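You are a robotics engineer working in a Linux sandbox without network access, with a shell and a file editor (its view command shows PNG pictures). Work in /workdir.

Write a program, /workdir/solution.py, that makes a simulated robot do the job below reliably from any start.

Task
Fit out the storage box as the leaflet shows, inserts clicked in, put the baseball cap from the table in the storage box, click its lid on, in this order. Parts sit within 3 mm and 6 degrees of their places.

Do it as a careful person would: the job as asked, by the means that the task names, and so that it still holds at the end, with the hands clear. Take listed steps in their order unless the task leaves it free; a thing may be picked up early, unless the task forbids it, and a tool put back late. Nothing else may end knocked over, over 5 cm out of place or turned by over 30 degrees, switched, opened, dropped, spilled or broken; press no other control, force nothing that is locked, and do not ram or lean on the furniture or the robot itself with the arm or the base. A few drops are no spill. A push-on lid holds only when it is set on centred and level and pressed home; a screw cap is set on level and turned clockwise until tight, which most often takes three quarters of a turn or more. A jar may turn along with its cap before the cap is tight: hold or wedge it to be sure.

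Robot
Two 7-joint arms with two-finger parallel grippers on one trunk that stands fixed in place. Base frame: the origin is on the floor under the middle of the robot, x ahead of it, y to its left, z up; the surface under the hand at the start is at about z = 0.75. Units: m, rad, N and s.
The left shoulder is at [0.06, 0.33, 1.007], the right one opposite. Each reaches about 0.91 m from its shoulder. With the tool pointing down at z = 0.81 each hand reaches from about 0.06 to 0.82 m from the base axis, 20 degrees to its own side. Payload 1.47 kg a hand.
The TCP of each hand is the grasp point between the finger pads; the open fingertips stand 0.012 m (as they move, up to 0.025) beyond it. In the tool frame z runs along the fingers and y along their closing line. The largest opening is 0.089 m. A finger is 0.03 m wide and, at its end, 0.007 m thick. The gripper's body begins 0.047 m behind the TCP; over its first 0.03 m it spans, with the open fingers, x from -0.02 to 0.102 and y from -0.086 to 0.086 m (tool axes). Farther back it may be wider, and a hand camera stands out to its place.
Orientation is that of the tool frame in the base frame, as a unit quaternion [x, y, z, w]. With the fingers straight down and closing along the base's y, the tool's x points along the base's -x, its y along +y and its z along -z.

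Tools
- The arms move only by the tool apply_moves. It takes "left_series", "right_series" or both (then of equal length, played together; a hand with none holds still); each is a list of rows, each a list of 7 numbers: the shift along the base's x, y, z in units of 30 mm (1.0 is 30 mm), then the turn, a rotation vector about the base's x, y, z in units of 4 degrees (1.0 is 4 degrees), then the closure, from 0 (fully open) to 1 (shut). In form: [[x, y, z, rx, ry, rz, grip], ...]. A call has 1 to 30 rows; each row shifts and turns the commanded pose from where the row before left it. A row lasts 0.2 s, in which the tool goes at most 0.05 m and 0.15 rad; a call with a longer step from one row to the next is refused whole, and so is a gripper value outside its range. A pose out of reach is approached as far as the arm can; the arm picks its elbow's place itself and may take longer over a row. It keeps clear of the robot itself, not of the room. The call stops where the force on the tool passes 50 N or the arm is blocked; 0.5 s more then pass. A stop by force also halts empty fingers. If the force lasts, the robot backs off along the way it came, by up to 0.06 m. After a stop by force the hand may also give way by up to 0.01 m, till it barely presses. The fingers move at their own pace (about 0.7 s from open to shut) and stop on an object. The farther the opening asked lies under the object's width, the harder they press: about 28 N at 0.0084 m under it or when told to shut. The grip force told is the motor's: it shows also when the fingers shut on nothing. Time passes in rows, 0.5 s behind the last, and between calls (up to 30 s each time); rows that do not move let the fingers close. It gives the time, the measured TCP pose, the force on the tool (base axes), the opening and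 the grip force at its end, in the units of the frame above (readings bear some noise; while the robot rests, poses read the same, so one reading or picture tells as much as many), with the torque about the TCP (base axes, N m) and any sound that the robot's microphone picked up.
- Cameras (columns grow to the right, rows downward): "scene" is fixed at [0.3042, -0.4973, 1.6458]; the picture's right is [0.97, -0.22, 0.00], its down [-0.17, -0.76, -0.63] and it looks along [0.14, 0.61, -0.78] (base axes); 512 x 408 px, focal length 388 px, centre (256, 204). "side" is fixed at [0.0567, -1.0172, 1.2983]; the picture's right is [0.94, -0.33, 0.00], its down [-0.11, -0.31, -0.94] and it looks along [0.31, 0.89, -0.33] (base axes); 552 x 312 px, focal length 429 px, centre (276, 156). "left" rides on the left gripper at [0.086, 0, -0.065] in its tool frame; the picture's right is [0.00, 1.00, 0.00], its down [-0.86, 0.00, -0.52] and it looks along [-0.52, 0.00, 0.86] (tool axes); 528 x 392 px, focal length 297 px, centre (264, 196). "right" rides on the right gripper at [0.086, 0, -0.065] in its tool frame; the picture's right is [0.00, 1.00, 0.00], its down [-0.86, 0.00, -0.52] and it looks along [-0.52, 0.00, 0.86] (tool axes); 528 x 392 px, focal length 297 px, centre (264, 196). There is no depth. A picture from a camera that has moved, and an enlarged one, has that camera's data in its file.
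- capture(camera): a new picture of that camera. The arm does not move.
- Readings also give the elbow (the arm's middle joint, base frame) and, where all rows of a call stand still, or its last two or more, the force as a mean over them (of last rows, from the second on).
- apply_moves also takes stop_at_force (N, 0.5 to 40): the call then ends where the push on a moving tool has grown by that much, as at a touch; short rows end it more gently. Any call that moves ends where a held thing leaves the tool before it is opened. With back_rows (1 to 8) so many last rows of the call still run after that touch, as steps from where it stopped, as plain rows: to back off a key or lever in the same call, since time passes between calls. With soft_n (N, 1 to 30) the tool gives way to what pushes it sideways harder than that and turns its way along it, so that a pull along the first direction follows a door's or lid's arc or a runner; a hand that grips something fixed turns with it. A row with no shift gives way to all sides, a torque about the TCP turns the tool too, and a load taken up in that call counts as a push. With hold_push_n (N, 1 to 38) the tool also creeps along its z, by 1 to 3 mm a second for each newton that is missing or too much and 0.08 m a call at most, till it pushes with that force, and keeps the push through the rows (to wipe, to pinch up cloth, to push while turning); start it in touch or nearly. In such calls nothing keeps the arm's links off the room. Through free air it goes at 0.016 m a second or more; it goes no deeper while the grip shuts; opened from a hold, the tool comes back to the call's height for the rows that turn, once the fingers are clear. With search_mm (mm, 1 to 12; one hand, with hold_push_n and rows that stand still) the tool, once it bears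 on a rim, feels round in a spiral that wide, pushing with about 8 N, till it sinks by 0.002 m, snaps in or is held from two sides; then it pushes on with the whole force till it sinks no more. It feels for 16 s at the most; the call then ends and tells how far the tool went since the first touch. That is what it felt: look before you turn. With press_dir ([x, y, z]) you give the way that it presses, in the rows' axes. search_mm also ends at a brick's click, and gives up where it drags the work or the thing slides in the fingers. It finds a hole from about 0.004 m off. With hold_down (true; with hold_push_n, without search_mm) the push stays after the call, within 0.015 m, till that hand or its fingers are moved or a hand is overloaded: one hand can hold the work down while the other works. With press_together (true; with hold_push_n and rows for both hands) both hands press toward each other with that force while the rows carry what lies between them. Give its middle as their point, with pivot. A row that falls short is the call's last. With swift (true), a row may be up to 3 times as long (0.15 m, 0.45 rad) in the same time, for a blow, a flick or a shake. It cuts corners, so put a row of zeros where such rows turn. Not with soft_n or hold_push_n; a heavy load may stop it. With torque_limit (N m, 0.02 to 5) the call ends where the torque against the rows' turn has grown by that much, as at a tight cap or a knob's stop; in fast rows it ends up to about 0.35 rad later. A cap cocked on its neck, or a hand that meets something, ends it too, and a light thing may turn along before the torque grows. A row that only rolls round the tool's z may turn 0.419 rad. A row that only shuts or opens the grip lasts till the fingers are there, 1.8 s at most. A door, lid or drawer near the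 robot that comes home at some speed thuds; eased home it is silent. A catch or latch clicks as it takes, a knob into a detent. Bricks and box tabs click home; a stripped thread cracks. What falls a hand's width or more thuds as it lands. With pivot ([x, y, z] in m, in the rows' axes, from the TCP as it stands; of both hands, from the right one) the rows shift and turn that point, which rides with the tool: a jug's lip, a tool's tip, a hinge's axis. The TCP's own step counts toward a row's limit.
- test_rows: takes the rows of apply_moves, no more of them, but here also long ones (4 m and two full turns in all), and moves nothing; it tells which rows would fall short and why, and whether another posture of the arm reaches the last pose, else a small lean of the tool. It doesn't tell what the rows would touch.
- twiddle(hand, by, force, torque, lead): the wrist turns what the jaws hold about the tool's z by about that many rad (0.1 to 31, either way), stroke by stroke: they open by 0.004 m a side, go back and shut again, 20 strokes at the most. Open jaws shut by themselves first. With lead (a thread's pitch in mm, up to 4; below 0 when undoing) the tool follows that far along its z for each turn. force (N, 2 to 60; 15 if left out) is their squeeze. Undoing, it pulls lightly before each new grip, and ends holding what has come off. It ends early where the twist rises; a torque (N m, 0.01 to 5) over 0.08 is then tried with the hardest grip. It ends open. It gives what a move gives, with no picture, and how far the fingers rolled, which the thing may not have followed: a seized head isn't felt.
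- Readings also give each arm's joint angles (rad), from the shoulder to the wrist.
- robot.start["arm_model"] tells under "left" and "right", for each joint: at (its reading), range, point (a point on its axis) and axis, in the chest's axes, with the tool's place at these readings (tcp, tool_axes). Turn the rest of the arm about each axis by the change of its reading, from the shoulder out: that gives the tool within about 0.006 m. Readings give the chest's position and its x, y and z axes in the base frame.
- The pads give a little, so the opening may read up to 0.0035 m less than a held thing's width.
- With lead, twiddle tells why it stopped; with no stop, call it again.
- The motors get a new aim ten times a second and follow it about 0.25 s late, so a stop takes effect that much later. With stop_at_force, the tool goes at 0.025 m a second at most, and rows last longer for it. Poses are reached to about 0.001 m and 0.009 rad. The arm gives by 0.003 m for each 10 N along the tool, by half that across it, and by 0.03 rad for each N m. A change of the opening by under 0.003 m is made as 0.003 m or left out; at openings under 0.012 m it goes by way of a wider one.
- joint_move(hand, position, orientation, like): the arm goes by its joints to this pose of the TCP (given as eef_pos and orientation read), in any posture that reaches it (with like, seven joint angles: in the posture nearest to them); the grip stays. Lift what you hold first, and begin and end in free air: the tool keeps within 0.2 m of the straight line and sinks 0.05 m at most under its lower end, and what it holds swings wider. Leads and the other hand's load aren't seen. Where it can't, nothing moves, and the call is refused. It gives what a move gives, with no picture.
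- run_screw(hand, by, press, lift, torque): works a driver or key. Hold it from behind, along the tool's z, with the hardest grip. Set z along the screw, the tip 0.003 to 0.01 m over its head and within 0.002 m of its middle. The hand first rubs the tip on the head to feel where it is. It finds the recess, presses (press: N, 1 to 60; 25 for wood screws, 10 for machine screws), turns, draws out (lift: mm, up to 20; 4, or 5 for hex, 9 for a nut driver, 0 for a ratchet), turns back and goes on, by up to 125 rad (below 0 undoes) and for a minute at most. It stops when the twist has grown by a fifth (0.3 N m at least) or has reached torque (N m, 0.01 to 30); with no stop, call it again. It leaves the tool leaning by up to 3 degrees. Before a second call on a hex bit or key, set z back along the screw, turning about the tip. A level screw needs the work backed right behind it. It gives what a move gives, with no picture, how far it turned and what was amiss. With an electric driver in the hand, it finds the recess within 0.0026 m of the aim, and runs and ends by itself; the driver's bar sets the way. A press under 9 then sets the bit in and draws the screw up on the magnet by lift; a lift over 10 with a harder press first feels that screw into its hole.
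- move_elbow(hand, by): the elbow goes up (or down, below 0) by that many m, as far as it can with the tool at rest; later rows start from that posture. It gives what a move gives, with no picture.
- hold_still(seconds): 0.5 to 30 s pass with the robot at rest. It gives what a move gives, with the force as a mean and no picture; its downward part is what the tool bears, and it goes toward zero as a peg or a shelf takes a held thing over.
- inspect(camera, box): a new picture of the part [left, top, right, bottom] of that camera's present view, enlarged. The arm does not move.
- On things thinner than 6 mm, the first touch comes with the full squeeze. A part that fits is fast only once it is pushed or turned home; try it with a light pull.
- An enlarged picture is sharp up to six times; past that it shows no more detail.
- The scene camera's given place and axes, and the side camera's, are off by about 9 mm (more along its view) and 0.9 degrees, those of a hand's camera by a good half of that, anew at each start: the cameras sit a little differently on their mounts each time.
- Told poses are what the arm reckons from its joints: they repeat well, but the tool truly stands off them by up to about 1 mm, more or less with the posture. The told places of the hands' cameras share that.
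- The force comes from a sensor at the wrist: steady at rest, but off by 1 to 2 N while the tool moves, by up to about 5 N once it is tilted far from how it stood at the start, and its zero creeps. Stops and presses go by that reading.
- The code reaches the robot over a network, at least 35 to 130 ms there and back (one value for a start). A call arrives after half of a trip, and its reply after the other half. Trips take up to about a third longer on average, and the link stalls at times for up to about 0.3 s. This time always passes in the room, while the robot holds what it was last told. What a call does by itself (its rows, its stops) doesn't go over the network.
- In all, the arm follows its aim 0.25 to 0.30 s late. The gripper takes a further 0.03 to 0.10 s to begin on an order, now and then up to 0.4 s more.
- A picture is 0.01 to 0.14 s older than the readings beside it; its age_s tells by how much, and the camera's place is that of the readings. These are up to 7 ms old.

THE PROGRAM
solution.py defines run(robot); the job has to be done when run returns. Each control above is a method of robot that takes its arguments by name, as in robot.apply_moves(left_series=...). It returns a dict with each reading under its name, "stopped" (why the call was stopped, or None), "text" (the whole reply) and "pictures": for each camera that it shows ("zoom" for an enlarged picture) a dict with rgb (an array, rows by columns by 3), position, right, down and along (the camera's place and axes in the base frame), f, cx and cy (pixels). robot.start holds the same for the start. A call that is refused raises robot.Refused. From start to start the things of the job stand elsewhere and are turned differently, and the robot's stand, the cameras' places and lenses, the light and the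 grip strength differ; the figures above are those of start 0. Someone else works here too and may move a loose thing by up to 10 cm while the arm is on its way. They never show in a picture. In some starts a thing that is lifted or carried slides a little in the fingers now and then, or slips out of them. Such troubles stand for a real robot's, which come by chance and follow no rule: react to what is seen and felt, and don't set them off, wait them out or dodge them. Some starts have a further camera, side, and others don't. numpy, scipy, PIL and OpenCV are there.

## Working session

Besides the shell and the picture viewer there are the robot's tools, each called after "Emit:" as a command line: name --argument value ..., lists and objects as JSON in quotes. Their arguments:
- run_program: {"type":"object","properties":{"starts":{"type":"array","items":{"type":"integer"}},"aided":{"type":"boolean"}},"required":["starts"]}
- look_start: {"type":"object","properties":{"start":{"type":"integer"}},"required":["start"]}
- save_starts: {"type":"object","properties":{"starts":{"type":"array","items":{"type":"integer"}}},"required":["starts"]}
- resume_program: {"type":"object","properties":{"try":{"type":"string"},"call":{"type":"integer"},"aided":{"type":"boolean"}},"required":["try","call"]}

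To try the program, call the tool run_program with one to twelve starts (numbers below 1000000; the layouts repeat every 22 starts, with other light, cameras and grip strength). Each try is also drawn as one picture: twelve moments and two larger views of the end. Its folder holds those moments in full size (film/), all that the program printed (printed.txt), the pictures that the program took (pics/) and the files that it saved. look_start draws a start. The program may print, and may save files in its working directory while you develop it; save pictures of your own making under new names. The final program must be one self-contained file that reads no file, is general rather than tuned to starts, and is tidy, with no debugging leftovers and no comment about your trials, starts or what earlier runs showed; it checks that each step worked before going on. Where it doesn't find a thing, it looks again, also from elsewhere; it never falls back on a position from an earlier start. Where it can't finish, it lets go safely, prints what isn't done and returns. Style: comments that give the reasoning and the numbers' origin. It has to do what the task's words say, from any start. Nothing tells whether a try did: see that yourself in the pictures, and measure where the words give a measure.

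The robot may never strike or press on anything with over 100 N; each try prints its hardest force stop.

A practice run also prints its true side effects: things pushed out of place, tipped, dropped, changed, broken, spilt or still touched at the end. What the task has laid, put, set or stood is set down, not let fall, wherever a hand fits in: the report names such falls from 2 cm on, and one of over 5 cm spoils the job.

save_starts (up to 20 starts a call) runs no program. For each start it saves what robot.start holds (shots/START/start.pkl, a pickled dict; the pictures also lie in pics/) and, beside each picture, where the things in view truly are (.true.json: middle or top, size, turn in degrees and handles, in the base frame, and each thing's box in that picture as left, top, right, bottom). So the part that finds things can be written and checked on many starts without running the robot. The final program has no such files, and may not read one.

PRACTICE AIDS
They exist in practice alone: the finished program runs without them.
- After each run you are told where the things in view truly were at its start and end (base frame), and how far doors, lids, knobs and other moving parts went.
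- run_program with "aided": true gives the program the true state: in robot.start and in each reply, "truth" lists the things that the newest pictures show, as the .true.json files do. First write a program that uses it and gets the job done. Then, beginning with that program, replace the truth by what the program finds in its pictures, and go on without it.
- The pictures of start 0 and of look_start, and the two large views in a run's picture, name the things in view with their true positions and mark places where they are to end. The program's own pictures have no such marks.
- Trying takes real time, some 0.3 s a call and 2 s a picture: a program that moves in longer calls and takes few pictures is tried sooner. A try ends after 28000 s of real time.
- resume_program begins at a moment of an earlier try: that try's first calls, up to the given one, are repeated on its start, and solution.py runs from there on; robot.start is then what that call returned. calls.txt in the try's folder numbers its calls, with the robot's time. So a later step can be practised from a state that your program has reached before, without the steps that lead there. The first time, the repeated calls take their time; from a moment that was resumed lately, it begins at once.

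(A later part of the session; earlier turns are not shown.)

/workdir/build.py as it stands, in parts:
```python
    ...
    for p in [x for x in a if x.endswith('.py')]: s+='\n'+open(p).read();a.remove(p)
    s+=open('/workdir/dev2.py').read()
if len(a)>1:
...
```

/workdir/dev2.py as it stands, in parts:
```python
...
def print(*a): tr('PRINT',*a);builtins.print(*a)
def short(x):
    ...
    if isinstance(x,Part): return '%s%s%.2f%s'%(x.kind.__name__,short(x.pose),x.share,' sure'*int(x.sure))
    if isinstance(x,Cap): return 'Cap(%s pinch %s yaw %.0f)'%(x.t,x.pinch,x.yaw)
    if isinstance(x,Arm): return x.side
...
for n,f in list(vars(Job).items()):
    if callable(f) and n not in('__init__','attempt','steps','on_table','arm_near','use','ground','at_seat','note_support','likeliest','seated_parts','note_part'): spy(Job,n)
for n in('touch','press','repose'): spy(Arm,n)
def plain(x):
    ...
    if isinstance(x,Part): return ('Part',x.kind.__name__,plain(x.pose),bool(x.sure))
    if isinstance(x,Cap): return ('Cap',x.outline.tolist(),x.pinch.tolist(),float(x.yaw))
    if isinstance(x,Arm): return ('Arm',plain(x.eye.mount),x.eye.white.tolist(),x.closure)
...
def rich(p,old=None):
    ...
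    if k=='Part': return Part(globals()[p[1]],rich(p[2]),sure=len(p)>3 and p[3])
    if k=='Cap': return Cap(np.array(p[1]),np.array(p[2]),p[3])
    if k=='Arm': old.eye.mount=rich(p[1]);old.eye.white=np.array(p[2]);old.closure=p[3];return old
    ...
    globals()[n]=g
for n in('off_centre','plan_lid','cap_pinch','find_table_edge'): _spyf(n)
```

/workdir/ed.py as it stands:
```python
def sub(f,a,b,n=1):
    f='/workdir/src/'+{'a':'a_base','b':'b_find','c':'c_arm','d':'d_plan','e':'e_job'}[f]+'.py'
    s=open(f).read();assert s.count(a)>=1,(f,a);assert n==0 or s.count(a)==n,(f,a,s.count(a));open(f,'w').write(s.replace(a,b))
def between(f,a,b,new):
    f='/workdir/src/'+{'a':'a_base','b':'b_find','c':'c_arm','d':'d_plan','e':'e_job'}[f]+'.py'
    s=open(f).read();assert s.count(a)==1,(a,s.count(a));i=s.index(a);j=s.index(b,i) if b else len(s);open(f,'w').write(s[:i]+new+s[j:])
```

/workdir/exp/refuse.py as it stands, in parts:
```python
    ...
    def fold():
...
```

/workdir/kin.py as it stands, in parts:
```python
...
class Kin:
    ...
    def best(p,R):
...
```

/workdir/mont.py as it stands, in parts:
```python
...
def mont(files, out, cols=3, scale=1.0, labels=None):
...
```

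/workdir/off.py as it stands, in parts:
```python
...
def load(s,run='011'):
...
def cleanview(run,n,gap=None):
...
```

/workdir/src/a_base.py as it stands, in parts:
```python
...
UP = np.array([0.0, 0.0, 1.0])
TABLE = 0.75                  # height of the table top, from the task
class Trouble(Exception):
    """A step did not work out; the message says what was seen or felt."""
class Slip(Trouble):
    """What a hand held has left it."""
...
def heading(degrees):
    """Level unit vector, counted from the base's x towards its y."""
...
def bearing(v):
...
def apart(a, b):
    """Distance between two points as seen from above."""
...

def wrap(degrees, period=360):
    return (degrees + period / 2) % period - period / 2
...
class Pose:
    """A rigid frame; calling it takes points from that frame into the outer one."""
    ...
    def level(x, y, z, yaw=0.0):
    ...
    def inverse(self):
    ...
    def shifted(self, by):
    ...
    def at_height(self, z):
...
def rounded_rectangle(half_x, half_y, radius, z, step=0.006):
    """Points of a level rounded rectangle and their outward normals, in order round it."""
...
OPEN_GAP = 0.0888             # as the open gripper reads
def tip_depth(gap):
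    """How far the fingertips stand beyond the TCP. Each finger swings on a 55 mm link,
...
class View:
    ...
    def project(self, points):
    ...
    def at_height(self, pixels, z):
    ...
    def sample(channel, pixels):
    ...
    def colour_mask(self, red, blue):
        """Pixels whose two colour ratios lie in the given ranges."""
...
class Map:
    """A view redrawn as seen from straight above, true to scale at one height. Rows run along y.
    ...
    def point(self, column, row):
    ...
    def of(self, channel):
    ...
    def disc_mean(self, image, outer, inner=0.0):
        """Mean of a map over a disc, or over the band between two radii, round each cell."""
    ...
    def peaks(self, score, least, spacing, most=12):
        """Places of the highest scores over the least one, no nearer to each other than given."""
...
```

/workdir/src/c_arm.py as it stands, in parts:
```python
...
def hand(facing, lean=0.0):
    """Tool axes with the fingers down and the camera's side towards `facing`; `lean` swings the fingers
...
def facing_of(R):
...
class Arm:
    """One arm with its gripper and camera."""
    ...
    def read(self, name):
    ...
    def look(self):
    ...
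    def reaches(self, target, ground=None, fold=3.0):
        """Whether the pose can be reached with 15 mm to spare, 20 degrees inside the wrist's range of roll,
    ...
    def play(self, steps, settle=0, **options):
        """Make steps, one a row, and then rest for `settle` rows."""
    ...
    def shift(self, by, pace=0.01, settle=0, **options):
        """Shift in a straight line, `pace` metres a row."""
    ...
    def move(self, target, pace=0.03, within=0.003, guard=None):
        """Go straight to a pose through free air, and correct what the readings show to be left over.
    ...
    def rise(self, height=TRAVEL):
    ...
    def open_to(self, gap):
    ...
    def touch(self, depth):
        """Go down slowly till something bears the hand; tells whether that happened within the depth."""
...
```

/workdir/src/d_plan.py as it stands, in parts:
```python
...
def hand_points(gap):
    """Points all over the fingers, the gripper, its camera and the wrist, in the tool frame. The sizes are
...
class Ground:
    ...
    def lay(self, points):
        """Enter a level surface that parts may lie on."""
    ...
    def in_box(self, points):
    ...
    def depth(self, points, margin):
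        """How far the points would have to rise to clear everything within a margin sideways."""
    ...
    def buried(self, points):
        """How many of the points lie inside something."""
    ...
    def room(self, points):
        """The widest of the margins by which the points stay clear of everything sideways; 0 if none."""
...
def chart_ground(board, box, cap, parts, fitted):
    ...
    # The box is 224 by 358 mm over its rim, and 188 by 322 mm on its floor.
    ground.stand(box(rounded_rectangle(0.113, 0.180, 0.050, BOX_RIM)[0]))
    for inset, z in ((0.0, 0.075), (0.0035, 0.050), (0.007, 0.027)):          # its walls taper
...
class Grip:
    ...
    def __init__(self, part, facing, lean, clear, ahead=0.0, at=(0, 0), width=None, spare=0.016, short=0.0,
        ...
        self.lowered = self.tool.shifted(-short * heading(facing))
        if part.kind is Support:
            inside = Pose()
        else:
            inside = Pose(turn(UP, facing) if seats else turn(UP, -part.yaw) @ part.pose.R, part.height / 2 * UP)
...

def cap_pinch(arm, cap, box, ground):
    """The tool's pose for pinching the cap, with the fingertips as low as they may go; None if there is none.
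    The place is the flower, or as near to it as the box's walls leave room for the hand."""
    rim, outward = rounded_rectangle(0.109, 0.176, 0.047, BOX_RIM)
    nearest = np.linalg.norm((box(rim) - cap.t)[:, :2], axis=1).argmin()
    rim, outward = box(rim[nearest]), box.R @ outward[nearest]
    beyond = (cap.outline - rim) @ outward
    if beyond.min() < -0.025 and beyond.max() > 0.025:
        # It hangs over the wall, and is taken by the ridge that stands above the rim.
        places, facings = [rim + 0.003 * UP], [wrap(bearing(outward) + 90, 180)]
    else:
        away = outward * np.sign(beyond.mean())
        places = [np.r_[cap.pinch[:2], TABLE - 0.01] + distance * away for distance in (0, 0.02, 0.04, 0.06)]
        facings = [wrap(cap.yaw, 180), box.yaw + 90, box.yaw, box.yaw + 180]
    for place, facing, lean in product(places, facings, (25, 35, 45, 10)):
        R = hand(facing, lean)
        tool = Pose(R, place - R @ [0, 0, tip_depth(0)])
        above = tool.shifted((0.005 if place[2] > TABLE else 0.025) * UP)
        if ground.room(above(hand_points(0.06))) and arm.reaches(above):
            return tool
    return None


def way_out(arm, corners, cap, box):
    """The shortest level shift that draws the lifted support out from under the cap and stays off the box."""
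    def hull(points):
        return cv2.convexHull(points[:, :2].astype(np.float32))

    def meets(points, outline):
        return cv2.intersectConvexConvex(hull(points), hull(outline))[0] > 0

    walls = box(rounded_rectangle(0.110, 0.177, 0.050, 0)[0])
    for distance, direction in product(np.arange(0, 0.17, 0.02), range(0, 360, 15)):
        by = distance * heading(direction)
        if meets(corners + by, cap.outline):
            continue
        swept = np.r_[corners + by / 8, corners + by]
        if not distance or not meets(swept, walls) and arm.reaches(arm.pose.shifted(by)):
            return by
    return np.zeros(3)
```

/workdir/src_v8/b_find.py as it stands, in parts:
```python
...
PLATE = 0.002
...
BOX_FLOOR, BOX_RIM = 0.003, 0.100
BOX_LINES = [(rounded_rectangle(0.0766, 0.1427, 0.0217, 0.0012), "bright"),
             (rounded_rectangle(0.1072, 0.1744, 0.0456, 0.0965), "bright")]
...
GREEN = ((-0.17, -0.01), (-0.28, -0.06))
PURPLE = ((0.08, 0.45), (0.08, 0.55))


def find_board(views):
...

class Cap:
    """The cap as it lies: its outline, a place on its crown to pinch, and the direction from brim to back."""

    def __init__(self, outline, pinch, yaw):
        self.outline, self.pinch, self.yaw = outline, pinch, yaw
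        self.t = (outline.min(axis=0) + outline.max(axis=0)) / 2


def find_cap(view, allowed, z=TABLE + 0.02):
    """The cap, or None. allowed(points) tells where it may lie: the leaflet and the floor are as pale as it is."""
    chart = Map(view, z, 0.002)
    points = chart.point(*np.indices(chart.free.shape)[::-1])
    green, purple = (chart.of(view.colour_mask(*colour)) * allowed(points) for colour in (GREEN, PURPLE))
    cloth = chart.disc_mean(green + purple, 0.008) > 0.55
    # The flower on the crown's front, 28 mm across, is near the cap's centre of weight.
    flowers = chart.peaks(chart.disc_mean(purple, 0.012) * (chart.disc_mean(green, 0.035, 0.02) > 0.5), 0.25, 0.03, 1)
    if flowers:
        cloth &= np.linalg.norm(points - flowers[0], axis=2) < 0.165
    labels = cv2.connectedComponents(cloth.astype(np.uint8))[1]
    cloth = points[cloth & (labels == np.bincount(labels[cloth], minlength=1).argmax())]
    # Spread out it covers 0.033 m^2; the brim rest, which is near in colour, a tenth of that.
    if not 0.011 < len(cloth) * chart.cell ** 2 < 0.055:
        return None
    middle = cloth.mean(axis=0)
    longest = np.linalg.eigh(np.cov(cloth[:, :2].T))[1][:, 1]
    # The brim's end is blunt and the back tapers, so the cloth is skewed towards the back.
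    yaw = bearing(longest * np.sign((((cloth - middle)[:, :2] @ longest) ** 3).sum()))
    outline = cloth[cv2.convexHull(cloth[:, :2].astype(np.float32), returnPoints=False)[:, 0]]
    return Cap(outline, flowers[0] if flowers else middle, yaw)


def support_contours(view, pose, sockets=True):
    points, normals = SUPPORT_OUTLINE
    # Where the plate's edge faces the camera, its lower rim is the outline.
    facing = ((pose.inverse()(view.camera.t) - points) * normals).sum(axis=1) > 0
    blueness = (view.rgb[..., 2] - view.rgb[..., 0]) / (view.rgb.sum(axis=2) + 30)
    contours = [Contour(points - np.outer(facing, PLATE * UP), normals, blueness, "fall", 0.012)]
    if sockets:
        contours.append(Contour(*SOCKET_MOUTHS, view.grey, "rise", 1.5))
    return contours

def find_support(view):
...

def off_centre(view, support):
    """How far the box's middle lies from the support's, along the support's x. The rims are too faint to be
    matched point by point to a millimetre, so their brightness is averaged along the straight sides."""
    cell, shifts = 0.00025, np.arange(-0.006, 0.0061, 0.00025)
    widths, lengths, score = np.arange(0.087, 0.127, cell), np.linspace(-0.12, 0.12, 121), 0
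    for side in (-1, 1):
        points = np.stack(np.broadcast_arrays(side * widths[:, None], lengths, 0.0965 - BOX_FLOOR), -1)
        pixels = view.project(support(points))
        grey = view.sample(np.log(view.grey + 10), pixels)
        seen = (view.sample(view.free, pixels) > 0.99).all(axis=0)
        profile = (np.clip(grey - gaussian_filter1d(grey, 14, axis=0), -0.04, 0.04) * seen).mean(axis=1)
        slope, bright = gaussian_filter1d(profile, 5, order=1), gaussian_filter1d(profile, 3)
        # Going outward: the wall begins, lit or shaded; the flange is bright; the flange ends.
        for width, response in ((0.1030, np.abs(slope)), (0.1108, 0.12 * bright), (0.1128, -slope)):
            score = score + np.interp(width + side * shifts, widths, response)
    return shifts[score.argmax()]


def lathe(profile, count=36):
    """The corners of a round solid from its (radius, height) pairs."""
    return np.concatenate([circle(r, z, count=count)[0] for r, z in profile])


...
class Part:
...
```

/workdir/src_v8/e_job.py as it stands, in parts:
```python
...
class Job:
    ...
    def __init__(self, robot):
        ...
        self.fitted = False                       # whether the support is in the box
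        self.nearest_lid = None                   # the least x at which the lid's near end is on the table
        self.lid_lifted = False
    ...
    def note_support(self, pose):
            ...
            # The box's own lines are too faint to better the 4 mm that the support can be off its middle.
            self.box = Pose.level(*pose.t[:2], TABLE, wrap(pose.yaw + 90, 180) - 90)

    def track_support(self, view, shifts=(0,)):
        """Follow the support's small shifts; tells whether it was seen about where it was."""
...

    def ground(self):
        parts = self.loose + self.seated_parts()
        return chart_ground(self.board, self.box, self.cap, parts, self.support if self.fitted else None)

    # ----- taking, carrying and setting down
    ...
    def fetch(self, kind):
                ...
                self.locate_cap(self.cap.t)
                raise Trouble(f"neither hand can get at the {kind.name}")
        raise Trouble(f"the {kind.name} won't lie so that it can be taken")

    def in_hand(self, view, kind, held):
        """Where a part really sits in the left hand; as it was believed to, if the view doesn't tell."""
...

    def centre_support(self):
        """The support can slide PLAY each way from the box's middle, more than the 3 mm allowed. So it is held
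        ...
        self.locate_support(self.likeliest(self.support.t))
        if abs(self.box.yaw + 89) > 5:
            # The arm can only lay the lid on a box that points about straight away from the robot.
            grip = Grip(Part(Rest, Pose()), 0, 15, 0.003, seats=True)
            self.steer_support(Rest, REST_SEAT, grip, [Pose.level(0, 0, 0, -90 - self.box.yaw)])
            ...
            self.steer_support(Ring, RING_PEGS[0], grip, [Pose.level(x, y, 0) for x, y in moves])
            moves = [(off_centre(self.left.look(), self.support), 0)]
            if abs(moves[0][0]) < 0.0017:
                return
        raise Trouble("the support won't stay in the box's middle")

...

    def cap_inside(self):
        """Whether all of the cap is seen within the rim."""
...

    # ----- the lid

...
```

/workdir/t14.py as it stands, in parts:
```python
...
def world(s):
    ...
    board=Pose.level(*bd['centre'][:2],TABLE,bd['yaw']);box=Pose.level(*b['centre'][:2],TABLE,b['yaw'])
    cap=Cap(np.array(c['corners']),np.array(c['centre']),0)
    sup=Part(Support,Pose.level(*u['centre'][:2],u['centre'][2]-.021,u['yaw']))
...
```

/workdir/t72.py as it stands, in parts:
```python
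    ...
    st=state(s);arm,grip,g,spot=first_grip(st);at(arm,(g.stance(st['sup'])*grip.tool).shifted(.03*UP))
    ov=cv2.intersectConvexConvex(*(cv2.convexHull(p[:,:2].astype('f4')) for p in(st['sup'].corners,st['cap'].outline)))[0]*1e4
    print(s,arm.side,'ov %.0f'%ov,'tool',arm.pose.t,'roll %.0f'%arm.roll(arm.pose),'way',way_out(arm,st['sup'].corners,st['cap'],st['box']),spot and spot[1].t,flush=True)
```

```bash
cd /workdir; rm -rf src_v9_pre; cp -r src src_v9_pre; cat > p90.py <<'E'
from ed import *
sub('a','''def wrap(degrees, period=360):''','''def gap_between(a, b):
    """How far apart two convex outlines lie, seen from above; below nil where they overlap."""
    ways = np.array([heading(direction) for direction in range(0, 360, 10)]).T
    return ((b @ ways).min(axis=0) - (a @ ways).max(axis=0)).max()


def wrap(degrees, period=360):''')

between('b','class Cap:','def support_contours','''class Cap:
    """The cap as it lies: its outline, a place on its crown to pinch, how far it will hang from there, and the
    direction from brim to back."""

    def __init__(self, outline, pinch, hang, yaw):
        self.outline, self.pinch, self.hang, self.yaw = outline, pinch, hang, yaw
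        self.t = (outline.min(axis=0) + outline.max(axis=0)) / 2


def find_cap(view, allowed):
    """The cap, or None. allowed(points) tells where it may lie: the leaflet and the floor are as pale as it is."""
    def largest(mask, counted):
        labels = cv2.connectedComponents(mask.astype(np.uint8))[1]
        return mask & (labels == np.bincount(labels[counted], minlength=1).argmax())

    chart = Map(view, TABLE + 0.02, 0.002)
    points = chart.point(*np.indices(chart.free.shape)[::-1])
    green, purple = (chart.of(view.colour_mask(*colour)) * allowed(points) for colour in (GREEN, PURPLE))
    cloth = chart.disc_mean(green + purple, 0.008) > 0.55
    # The flower on the crown's front, 28 mm across, is near the cap's centre of weight.
    flowers = chart.peaks(chart.disc_mean(purple, 0.012) * (chart.disc_mean(green, 0.035, 0.02) > 0.5), 0.25, 0.03, 1)
    if flowers:
        cloth &= np.linalg.norm(points - flowers[0], axis=2) < 0.165
    cloth = largest(cloth, cloth)
    # Spread out it covers 0.033 m^2; the brim rest, which is near in colour, a tenth of that.
    if not 0.007 < cloth.sum() * chart.cell ** 2 < 0.055:
        return None
    middle = points[cloth].mean(axis=0)
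    # Upside down, it shows the brim's black underside. The black hem and strap are too narrow to count.
    black = chart.of(view.colour_mask(*BLACK) * (view.grey < 0.4 * np.median(chart.of(view.grey)[cloth])))
    black *= allowed(points) & (np.linalg.norm(points - middle, axis=2) < 0.17)
    whole = largest(cloth | (chart.disc_mean(chart.disc_mean(black, 0.016) > 0.9, 0.022) > 0.01), cloth)
    brim = points[whole & (black > 0.5)]
    if len(brim) * chart.cell ** 2 > 0.003:
        yaw = bearing(middle - brim.mean(axis=0))
    else:
        whole, longest = cloth, np.linalg.eigh(np.cov(points[cloth][:, :2].T))[1][:, 1]
        # The brim's end is blunt and the back tapers, so the cloth is skewed towards the back.
        yaw = bearing(longest * np.sign((((points[cloth] - middle)[:, :2] @ longest) ** 3).sum()))
    whole = points[whole]
    outline = whole[cv2.convexHull(whole[:, :2].astype(np.float32), returnPoints=False)[:, 0]]
    if flowers:
        return Cap(outline, flowers[0], 0.155, yaw)
    # Without the flower: where there is cloth all round, near the middle. It may hang by most of its length.
    fit = chart.disc_mean(cloth, 0.022) - 4 * np.linalg.norm(points - whole.mean(axis=0), axis=2)
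    return Cap(outline, points.reshape(-1, 3)[fit.argmax()], 0.21, yaw)


''')
sub('b','''PURPLE = ((0.08, 0.45), (0.08, 0.55))
''','''PURPLE = ((0.08, 0.45), (0.08, 0.55))
BLACK = ((-0.16, 0.2), (-0.2, 0.25))
''')
sub('b','''BOX_LINES = [''','''BOX_OUTLINE = rounded_rectangle(0.113, 0.180, 0.050, BOX_RIM)[0]
BOX_LINES = [''')
sub('d','''box(rounded_rectangle(0.113, 0.180, 0.050, BOX_RIM)[0])''','box(BOX_OUTLINE)')

between('b','def off_centre(view, support):','def lathe','''def off_centre(view, support):
    """How far the box's middle lies from the support's, along the support's x and y. The rims are too faint to be
    matched point by point to a millimetre, so their brightness is averaged along the straight stretches."""
    shifts, widths = np.arange(-0.006, 0.0061, 0.00025), np.arange(0.087, 0.127, 0.00025)

    def agreement(outward, farther, straight):
        along = np.outer(np.linspace(-straight, straight, 121), np.cross(UP, outward))
        pixels = view.project(support(np.outer(widths + farther, outward)[:, None] + along + (0.0965 - BOX_FLOOR) * UP))
        grey = view.sample(np.log(view.grey + 10), pixels)
        seen = (view.sample(view.free, pixels) > 0.99).all(axis=0)
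        profile = (np.clip(grey - gaussian_filter1d(grey, 14, axis=0), -0.04, 0.04) * seen).mean(axis=1)
        slope, bright = gaussian_filter1d(profile, 5, order=1), gaussian_filter1d(profile, 3)
        # Going outward: the wall begins, lit or shaded; the flange is bright; the flange ends.
        return sum(np.interp(width + sum(outward) * shifts, widths, response)
                   for width, response in ((0.1030, np.abs(slope)), (0.1108, 0.12 * bright), (0.1128, -slope)))

    # The far end's rim is seen against the leaflet, and is left out.
    scores = agreement([1, 0, 0], 0, 0.12) + agreement([-1, 0, 0], 0, 0.12), agreement([0, -1, 0], 0.066, 0.06)
    return shifts[np.argmax(scores, axis=1)]


''')

between('d','def cap_pinch(',None,'''def cap_pinch(arm, cap, box, ground):
    """The tool's pose for pinching the cap, with the fingertips as low as they may go; None if there is none.
    The place is the flower, or as near to it as the box's walls leave room for the hand."""
    rim, outward = rounded_rectangle(0.109, 0.176, 0.047, BOX_RIM)
    nearest = np.linalg.norm((box(rim) - cap.t)[:, :2], axis=1).argmin()
    rim, outward = box(rim[nearest]), box.R @ outward[nearest]
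    beyond = (cap.outline - rim) @ outward
    away = outward * np.sign(beyond.mean())
    places = [np.r_[cap.pinch[:2], TABLE - 0.01] + distance * away for distance in (0, 0.02, 0.04, 0.06)]
    ways = list(product(places, [wrap(cap.yaw, 180), box.yaw + 90, box.yaw, box.yaw + 180]))
    if beyond.min() < -0.025 and beyond.max() > 0.025:
        # It hangs over the wall, and is best taken by the ridge that stands above the rim.
        ways.insert(0, (rim + 0.003 * UP, wrap(bearing(outward) + 90, 180)))
    closing = np.concatenate([hand_points(gap) for gap in (0, 0.02, 0.04, 0.06)])
    for (place, facing), lean in product(ways, (25, 35, 45, 10)):
        R = hand(facing, lean)
        tool, spare = Pose(R, place - R @ [0, 0, tip_depth(0)]), 0.005 if place[2] > TABLE else 0.025
        if ground.in_box(place):
            # The fingers must not catch an insert through the cloth. The ribs stand 47 mm high.
            tool, spare = tool.shifted(ground.depth(tool(closing), 0.005) * UP), 0.001
            if tool((0, 0, tip_depth(0)))[2] > TABLE + 0.058:
                continue
        above = tool.shifted(spare * UP)
        if ground.room(above(hand_points(0.06))) and arm.reaches(above):
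            return tool
    return None


def way_out(arm, plate, cap, ground):
    """The cap's brim often lies on the support, and would be tipped over if that rose under it. This gives the
    shortest level shift that draws the support's plate, just lifted, well clear of the cap and meets nothing else."""
    points = np.r_[plate, arm.pose(hand_points(Support.width))]
    for clear, distance, direction in product((0.03, 0.01), np.arange(0, 0.25, 0.02), range(0, 360, 15)):
        by = distance * heading(direction)
        if gap_between(plate + by, cap.outline) > clear:
            if not distance or arm.reaches(arm.pose.shifted(by)) and not any(
                    ground.buried(points + share * by) for share in np.linspace(0.1, 1, 10)):
                return by
    return np.zeros(3)
''')

sub('e','''        if part.kind is Support:
            arm.shift(way_out(arm, seen.corners, self.cap, self.box))
''','''        # Lying higher than the board, the support has fallen on top of something.
        if part.kind is Support and seen.t[2] < TABLE + 2 * BOARD:
            arm.shift(way_out(arm, seen.corners + 0.027 * UP, self.cap, self.ground(cap=False)))
''')
sub('e','''    def ground(self):
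        parts = self.loose + self.seated_parts()
        return chart_ground(self.board, self.box, self.cap, parts, self.support if self.fitted else None)
''','''    def ground(self, cap=True):
        parts, fitted = self.loose + self.seated_parts(), self.support if self.fitted else None
        return chart_ground(self.board, self.box, self.cap if cap else None, parts, fitted)
''')
sub('e','''                raise Trouble(f"neither hand can get at the {kind.name}")
        raise Trouble(f"the {kind.name} won't lie''','''                raise Trouble(f"neither hand can get at the {kind.name}")
            if kind is Support:                   # it may have drawn the cap along
                self.cap = find_cap(self.look_at(self.cap.t, 0.36, self.left), self.on_table) or self.cap
        raise Trouble(f"the {kind.name} won't lie''')
sub('e','''            self.box = Pose.level(*pose.t[:2], TABLE, wrap(pose.yaw + 90, 180) - 90)
''','''            self.box = Pose.level(*pose.t[:2], TABLE, wrap(pose.yaw + 90, 180) - 90)
            self.support = self.box.at_height(pose.t[2])
''')
sub('e','''        self.nearest_lid = None ''','''        self.centred = None                       # where the support was when it had been centred
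        self.nearest_lid = None ''')
sub('e','''            moves = [(off_centre(self.left.look(), self.support), 0)]
            if abs(moves[0][0]) < 0.0017:
                return
''','''            moves = [(off_centre(self.left.look(), self.support)[0], 0)]
            if abs(moves[0][0]) < 0.0017:
                self.centred = self.support.t
                return
''')
sub('e','''        if abs(self.box.yaw + 89) > 5:
            # The arm can only lay the lid on a box that points about straight away from the robot.
''','''        if self.askew():
''')
sub('e','''    def centre_support(self):''','''    def askew(self):
        """The arm can only lay the lid on a box that points about straight away from the robot."""
        return abs(self.box.yaw + 89) > 5

    def centre_support(self):''')
between('e','    def cap_inside(self):','    # ----- the lid','''    def view_box(self):
        """A view of the whole box, and whether the support is still centred and the box straight."""
        view = self.look_at(self.box.t, 0.43, self.left)
        if not self.track_support(view):
            self.locate_box()
            view = self.look_at(self.box.t, 0.43, self.left)
        # The rims tell the offset to a millimetre. A support that has not stirred is trusted more than they are.
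        stirred = apart(self.support.t, self.centred) > 0.0015
        return view, not (stirred and (self.askew() or np.abs(off_centre(view, self.support)).max() > 0.0025))

    def cap_inside(self, view):
        """Whether the view shows all of the cap within the rim."""
        cap = find_cap(view, self.on_table)
        if cap is None:
            return False
        outline = self.box.inverse()(view.at_height(view.project(cap.outline), TABLE + BOX_RIM))
        return (np.abs(outline[:, :2]) < [0.109, 0.176]).all()

    def pinch_cap(self):
        """Press the open fingertips on the cloth and gather a fold. Gives the tool's pose there."""
        left = self.left
        tool = cap_pinch(left, self.cap, self.box, self.ground(cap=False))
        if tool is None:
            raise Trouble("the hand can't get at the cap")
        left.open_to(0.06)
        self.reach_down(left, tool.shifted(0.09 * UP), self.ground())
        if tool.t[2] < TABLE + 0.02:              # on the table, where someone may have moved it meanwhile
            again = find_cap(left.look(), self.on_table)
            if again is None or apart(again.pinch, self.cap.pinch) > 0.05:
                raise Trouble("the cap is no longer where it was")
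            tool = tool.shifted(again.pinch - self.cap.pinch)
        left.move(tool.at_height(left.pose.t[2]), 0.005, guard=8)
        left.touch(left.pose.t[2] - tool.t[2])
        left.open_to(0)
        if not left.gripping:
            left.missed.append(tool)
            raise Trouble("the fingers caught no cloth")
        return left.pose

    def lay_cap(self, place):
        """Lift the cap by a fold, and lay it along the y of a frame 45 mm under what it is to lie on."""
        left, tool = self.left, self.pinch_cap()
        high = TABLE + BOX_RIM + self.cap.hang + 0.035

        def put_back():
            left.rise(high)
            left.move(tool.at_height(high), 0.012, 0.01)
            left.move(tool.shifted(0.03 * UP), 0.012, 0.02, guard=8)
            self.release(left, 0.04)

        def path(facing, back):
            # Its back lands first, and is left lying as the hand draws the brim's way; that spreads it out.
            return [Pose(hand(facing, 25), place((0, back * y, z))) for y, z in (
                (0.04, high - place.t[2]), (0.04, 0.18), (0.008, 0.13), (-0.017, 0.10), (-0.017, 0.075))]

        self.let_go = put_back
        left.shift((high - left.pose.t[2]) * UP, 0.012)
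        across = place.yaw + facing_of(tool.R) - self.cap.yaw
        paths = [path(across + 90 * back, back) for back in sorted((1, -1), key=lambda b: abs(wrap(across + 90 * b)))]
        above, *down = next((poses for poses in paths if all(map(left.reaches, poses))), paths[0])
        left.move(above, 0.012)
        for pose in down:
            left.move(pose, 0.012, 0.02, guard=8)
            if left.stopped:
                break
        self.release(left, 0.04)
        left.rise()
        left.open_to(OPEN_GAP)

    def put_cap(self):
        """Lay the cap in the box. Where that has gone wrong, it is laid out beside the box and the box put right."""
        near = self.likeliest(self.cap.t)
        view, in_order = self.view_box()
        if in_order and self.cap_inside(view):
            return
        self.locate_cap(near)
        if gap_between(self.cap.outline, self.box(BOX_OUTLINE)) < 0.005:
            # There is room on the right, where the support lay.
            beside = Pose.level(self.box.t[0], self.box.t[1] - 0.27, TABLE - 0.035, -90)
            self.lay_cap(beside)
            self.locate_cap(beside.t)
            self.check_inserts()
            in_order = self.view_box()[1]
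        if not in_order:
            self.centre_support()
        self.lay_cap(self.box)
        view, in_order = self.view_box()
        if not self.cap_inside(view):
            raise Trouble("the cap is not all inside the box")
        if not in_order:
            raise Trouble("the cap has pushed the support or the box out of place")

''')
E
python3 p90.py && python3 - <<'E'
import re
s=open('/workdir/dev2.py').read()
s=s.replace("('Cap',x.outline.tolist(),x.pinch.tolist(),float(x.yaw))","('Cap',x.outline.tolist(),x.pinch.tolist(),float(x.yaw),x.hang)").replace("Cap(np.array(p[1]),np.array(p[2]),p[3])","Cap(np.array(p[1]),np.array(p[2]),p[4] if len(p)>4 else .155,p[3])")
s=s.replace("for n in('off_centre',","for n in('way_out','off_centre',").replace("'likeliest',","'likeliest','askew',").replace("'Cap(%s pinch %s yaw %.0f)'%(x.t,x.pinch,x.yaw)","'Cap(%s pinch %s yaw %.0f hang %s)'%(x.t,x.pinch,x.yaw,x.hang)")
open('/workdir/dev2.py','w').write(s)
s=open('/workdir/t14.py').read().replace("np.array(c['centre']),0)","np.array(c['centre']),.155,0)");open('/workdir/t14.py','w').write(s)
s=open('/workdir/t72.py').read()
s=s.replace("""ov=cv2.intersectConvexConvex(*(cv2.convexHull(p[:,:2].astype('f4')) for p in(st['sup'].corners,st['cap'].outline)))[0]*1e4""","ov=gap_between(st['sup'].corners,st['cap'].outline)*1e3;t0=time.time()")
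s=s.replace("way_out(arm,st['sup'].corners,st['cap'],st['box'])","(w:=way_out(arm,st['sup'].corners+.027*UP,st['cap'],chart_ground(st['board'],st['box'],None,st['loose'],None))),'gap %.0f %.1fs'%(gap_between(st['sup'].corners+w,st['cap'].outline)*1e3,time.time()-t0)")
open('/workdir/t72.py','w').write(s)
E
python3 t72.py
```

```text
0 left ov -48 tool [0.495 0.156 0.831] roll 71 way [-0.08  0.    0.  ] gap 31 0.1s None
1 left ov -95 tool [ 0.515 -0.125  0.831] roll -114 way [-0.135  0.036  0.   ] gap 33 0.1s None
2 left ov -17 tool [0.368 0.064 0.831] roll -144 way [-0.052  0.03   0.   ] gap 35 0.0s None
3 left ov -77 tool [ 0.458 -0.012  0.831] roll -116 way [-0.12  0.    0.  ] gap 36 0.1s None
4 right ov -52 tool [ 0.501 -0.049  0.831] roll 122 way [-0.087 -0.05   0.   ] gap 35 0.1s [0.42  0.    0.758]
5 left ov -67 tool [ 0.517 -0.173  0.831] roll 11 way [-0.071 -0.071  0.   ] gap 32 0.1s None
6 left ov -41 tool [ 0.415 -0.099  0.831] roll 42 way [-0.069  0.04   0.   ] gap 33 0.1s None
7 left ov -99 tool [ 0.575 -0.002  0.831] roll 27 way [-0.135  0.036  0.   ] gap 38 0.1s None
8 left ov -87 tool [ 0.479 -0.084  0.831] roll -147 way [-0.116  0.031  0.   ] gap 33 0.1s None
9 left ov -55 tool [0.361 0.034 0.831] roll -135 way [-0.1  0.   0. ] gap 45 0.1s None
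10 left ov -35 tool [ 0.47  -0.102  0.831] roll 10 way [-0.077 -0.021  0.   ] gap 34 0.0s None
11 left ov 47 tool [0.506 0.045 0.831] roll 118 way [0. 0. 0.] gap 47 0.0s None
12 left ov 60 tool [ 0.302 -0.051  0.831] roll 151 way [0. 0. 0.] gap 60 0.0s None
13 left ov 44 tool [ 0.372 -0.002  0.831] roll 138 way [0. 0. 0.] gap 44 0.0s None
14 left ov -44 tool [0.486 0.018 0.831] roll 34 way [-0.077  0.021  0.   ] gap 33 0.1s None
15 left ov 98 tool [0.41  0.058 0.831] roll 129 way [0. 0. 0.] gap 98 0.0s None
16 left ov -84 tool [0.581 0.028 0.831] roll 23 way [-0.06  -0.104  0.   ] gap 32 0.1s None
17 left ov -62 tool [0.415 0.068 0.831] roll -146 way [-0.097  0.026  0.   ] gap 35 0.1s None
18 right ov -121 tool [0.478 0.093 0.83 ] roll 120 way [-0.155  0.041  0.   ] gap 39 0.1s [0.386 0.21  0.758]
19 left ov 14 tool [0.453 0.006 0.831] roll 127 way [-0.017  0.01   0.   ] gap 32 0.0s None
20 left ov -60 tool [0.402 0.001 0.831] roll -134 way [-0.087 -0.05   0.   ] gap 31 0.1s None
21 left ov -56 tool [0.561 0.162 0.831] roll 154 way [-0.135  0.036  0.   ] gap 34 0.1s None
```

```bash
cd /workdir; cat > t76.py <<'E'
exec(open('t74.py').read().split("if __name__")[0])
print('off',[(np.round(off_centre(v,p)*1e3-tt*1e3,1)).tolist() for v,p,tt in V])
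class Rb: start=pickle.load(open('shots/0/start.pkl','rb'))
L=Arm(Rb,'left',dict(Rb.start,stopped=None))
ims=[];lab=[]
def show(v,tag,box=None):
    if box is None:
        s=find_support(v);box=s and Pose.level(*s.t[:2],TABLE,wrap(s.yaw+90,180)-90)
    on=lambda p:(p[...,0]>.15)&(p[...,1]<.8)&~((p[...,0]>box.t[0]+.19)&(p[...,1]>box.t[1]-.17))
    c=find_cap(v,on);im=(v.rgb*1.5).clip(0,255).astype('u1');o=tag
    if c:
        cv2.polylines(im,[np.int32(v.project(c.outline))],True,(255,255,0),1);a,b=np.int32(v.project(np.array([c.pinch,c.pinch+.06*heading(c.yaw)])));cv2.arrowedLine(im,tuple(a.tolist()),tuple(b.tolist()),(255,0,0),2)
        parts=[Part(k,box.shifted(.003*UP)*Pose.level(*s,PLATE+k.middle,0)) for k,s in INSERTS]
        t=cap_pinch(L,c,box,chart_ground(Pose.level(.4,-.3,TABLE,90),box,None,parts,box.shifted(.003*UP)))
        ol=box.inverse()(v.at_height(v.project(c.outline),.85))
        o+=' gap %.0f in %s'%(gap_between(c.outline,box(BOX_OUTLINE))*1e3,(np.abs(ol[:,:2])<[.109,.176]).all())
        if t:
            tip=t((0,0,tip_depth(0)));o+=' tipz %.0f lean %.0f'%((tip[2]-TABLE)*1e3,180-t.tilt)
            a,b=np.int32(v.project(np.array([tip-.03*t.R[:,1],tip+.03*t.R[:,1]])));cv2.line(im,tuple(a.tolist()),tuple(b.tolist()),(0,255,255),2)
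    ims.append(im);lab.append(o)
r='045_start108';b=find_support(cleanview(r,437));b=Pose.level(*b.t[:2],TABLE,b.yaw)
for n in(440,466,473,499,504,532): show(cleanview(r,n),'%d'%n,b)
show(cleanview(r,444,.06),'444',b)
r='045_start106';b=find_support(cleanview(r,615));b=Pose.level(*b.t[:2],TABLE,b.yaw)
for n in(27,618): show(cleanview(r,n),'%d'%n,b)
for n in(641,677,703,725): show(cleanview(r,n),'%d'%n)
for v,p,tt in V[:3]: show(v,'ok',Pose.level(*p.t[:2],TABLE,p.yaw))
mont(ims,'/tmp/a.png',4,.8,lab)
E
python3 t76.py
```

```text
off [[-0.0, -0.0], [-0.0, -0.1], [0.8, -0.7], [0.5, 0.3], [1.3, -0.7], [0.1, 0.7], [0.3, 0.2], [-0.2, -0.2], [0.8, -1.0], [-0.2, -0.2], [1.0, 0.5], [0.3, -0.7]]
```

View /tmp/a.png

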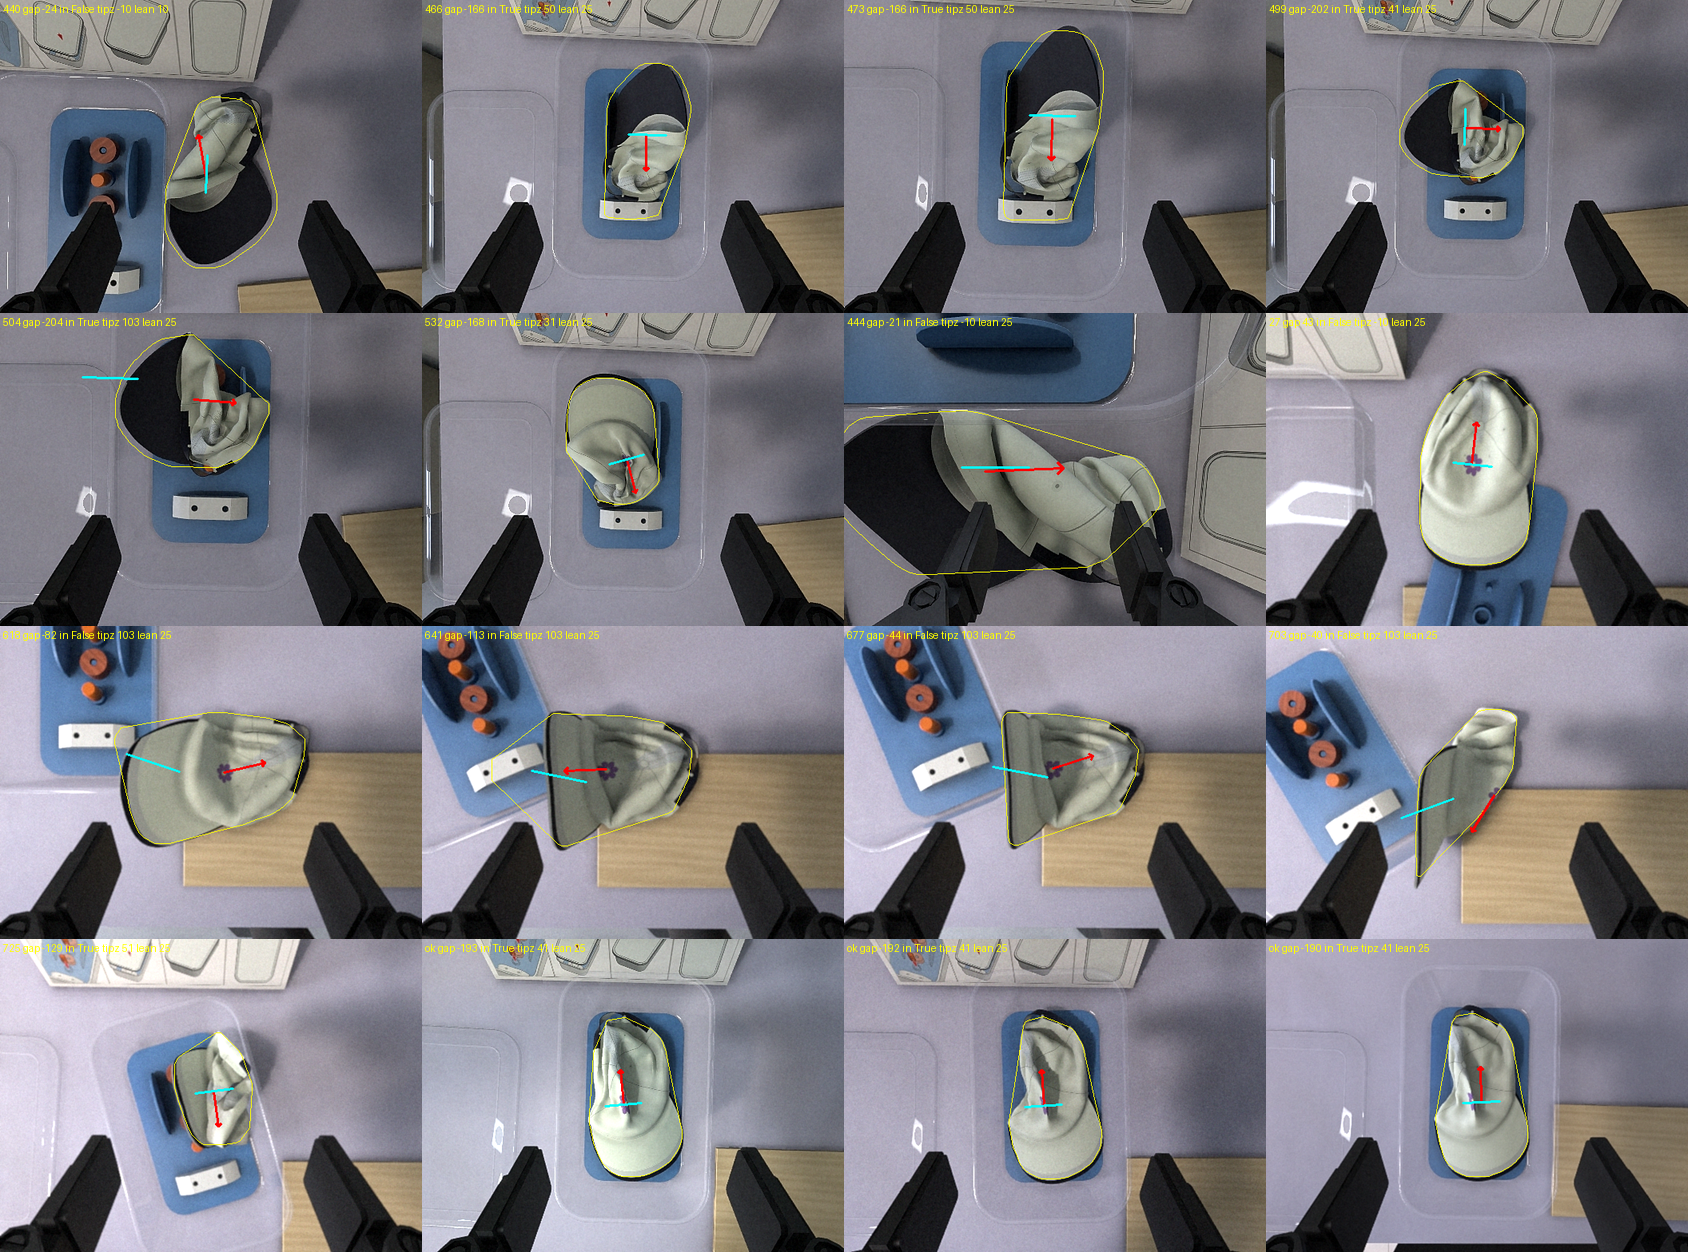

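```bash
cd /workdir; cat > p91.py <<'E'
from ed import *
between('d','''    nearest = np.linalg.norm((box(rim) - cap.t)''','''    closing = np.concatenate''','''    nearest = np.linalg.norm((box(rim) - cap.pinch)[:, :2], axis=1).argmin()
    rim, outward = box(rim[nearest]), box.R @ outward[nearest]
    beyond, aside = (cap.outline - rim) @ outward, (cap.pinch - rim) @ outward
    places = [np.r_[cap.pinch[:2], TABLE - 0.01] + np.sign(aside) * way * outward for way in (0, 0.02, 0.04, 0.06)]
    facings = [wrap(cap.yaw, 180), box.yaw + 90, box.yaw, box.yaw + 180]
    ways = list(product(places, facings))
    if beyond.min() < -0.025 and beyond.max() > 0.025:
        # Where its crown hangs over the wall, the ridge above the rim is best. A brim that leans there gives no hold.
        ways.insert(len(facings) * (abs(aside) > 0.03), (rim + 0.003 * UP, wrap(bearing(outward) + 90, 180)))
''')
sub('d','''        above = tool.shifted(spare * UP)
        if ground.room(above(hand_points(0.06))) and arm.reaches(above):
''','''        above, tried = tool.shifted(spare * UP), any(apart(tool.t, pose.t) < 0.015 for pose in arm.missed)
        if not tried and ground.room(above(hand_points(0.06))) and arm.reaches(above):
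''')
sub('b','chart.disc_mean(cloth, 0.022) - 4','chart.disc_mean(cloth, 0.03) - 4')
E
python3 p91.py; python3 t76.py >/dev/null; cat > exp/inject2.py <<'E'

# ---- development: shorter job; the cap is dropped once, or has to be taken out again
INSERTS = INSERTS[:2]
INJ={'drop':None,'redo':0}
_jinit=Job.__init__
def jinit(self,robot):
    _jinit(self,robot);INJ['job']=self
    rng=np.random.default_rng(int(1e4*sum(robot.start['right_joint angles'])**2+robot.start['pictures']['scene']['rgb'][::9,::9].sum())%2**31)
    if rng.random()<.75: INJ['drop']=rng.uniform(.03,.19)
    else: INJ['redo']=1
Job.__init__=jinit
_lay=Job.lay_cap
def lay_cap(self,place):
    INJ['armed']=True
    try: _lay(self,place)
    finally: INJ['armed']=False
    if INJ['redo']==1: INJ['redo']=2;print('INJECT redo')
    elif INJ['redo']==2: INJ['redo']=0
Job.lay_cap=lay_cap
_vb=Job.view_box
def view_box(self):
    v,ok=_vb(self);return v,ok and INJ['redo']!=2
Job.view_box=view_box
_follow=Arm.follow
def follow(self,poses,**k):
    J=INJ['job']
    if INJ.get('armed') and INJ['drop'] and J.let_go and self.gripping:
        for i,p in enumerate(poses):
            q=J.box.inverse()(p((0,0,.015)))
            if abs(q[0])<INJ['drop']:
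                INJ['drop']=None
                if i: _follow(self,poses[:i+1])
                print('INJECT drop',np.round(q*1e3))
                c=self.closure;self.open_to(self.gap+.03);self.play([],settle=4);self.closure=c;self.play([],settle=1)
                raise Slip('injected slip')
    return _follow(self,poses,**k)
Arm.follow=follow
E
python3 build.py; python3 lint.py; python3 build.py dev exp/inject2.py; cat t60.py | head -30; ls *.py | tr '\n' ' '
```

```text
unused {'run', 'x'}
unused attrs set()
unknown attrs {'capture', 'start', 'Refused', 'joint_move', 'apply_moves', 'test_rows'}
# regression: finders old vs new on logged pictures
import glob,pickle,sys,numpy as np
def ns(d):
    g={}
    for f in sorted(glob.glob(f'/workdir/{d}/[a-e]_*.py')): exec(compile(open(f).read(),f,'exec'),g)
    return g
A,B=ns(sys.argv[1]),ns('src')
def flat(x):
    if x is None: return [np.nan]
    if isinstance(x,(list,tuple)): return [z for y in x for z in flat(y)]
    if hasattr(x,'pose'): return flat(x.pose)
    if hasattr(x,'R'): return [*x.t,*x.R.ravel()]
    if hasattr(x,'pinch'): return [*x.pinch,x.yaw]
    return list(np.ravel(x))
for run in sys.argv[2:]:
    D=pickle.load(open(f'runs/{run}/log.pkl','rb'))['log'];out=[]
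    for g in (A,B):
        r=[];V=[]
        for h in('left','right'):
            e=g['Eye']();ps=[c for c in D if c['cam']==h][:2];r.append([g['calibrate'](e,ps),e.mount]);g['balance'](e,ps);r.append(e.white)
        for c in D[:12]+D[-6:]:
            last=[x for x in D if x['cam']==c['cam']][-1]['eye'];e=g['Eye']();e.mount=g['Pose'](*last[:2]);e.white=last[2]
            v=g['View'](c,e,c['last'][c['cam']+'_eef_pos'],c['last'][c['cam']+'_finger_gap']);V.append(v)
            r+=[g['find_support'](v),g['find_cap'](v,lambda p:p[...,0]>0)]+[g['find_parts'](g[k],v) for k in('Rest','Ring','Capsule')]
        r+=[g['find_board'](V[:4]),g['find_clear'](V[4],g['BOX_LINES'],.75),g['find_fallen'](g['Ring'],V[0])]
        out.append(r)
    print(run,[ (i,'len') if len(flat(a))!=len(flat(b)) else (i,np.nanmax(np.abs(np.subtract(flat(a),flat(b))))) for i,(a,b) in enumerate(zip(*out)) if len(flat(a))!=len(flat(b)) or not np.allclose(flat(a),flat(b),atol=1e-6,equal_nan=True)])
ba.py build.py col.py crop.py dev.py dev2.py e1.py e2.py ed.py fing.py kin.py lay.py lib0.py lint.py mont.py off.py p90.py p91.py peg.py pr.py solution.py t1.py t10.py t11.py t12.py t13.py t14.py t15.py t16.py t17.py t18.py t19.py t2.py t20.py t21.py t22.py t23.py t24.py t25.py t26.py t27.py t28.py t29.py t3.py t30.py t31.py t32.py t33.py t34.py t35.py t36.py t37.py t38.py t39.py t4.py t40.py t41.py t42.py t43.py t44.py t45.py t46.py t47.py t48.py t49.py t5.py t50.py t51.py t52.py t53.py t54.py t55.py t56.py t57.py t58.py t59.py t6.py t60.py t61.py t7.py t70.py t71.py t72.py t73.py t74.py t75.py t76.py t8.py t9.py vis0.py 
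```

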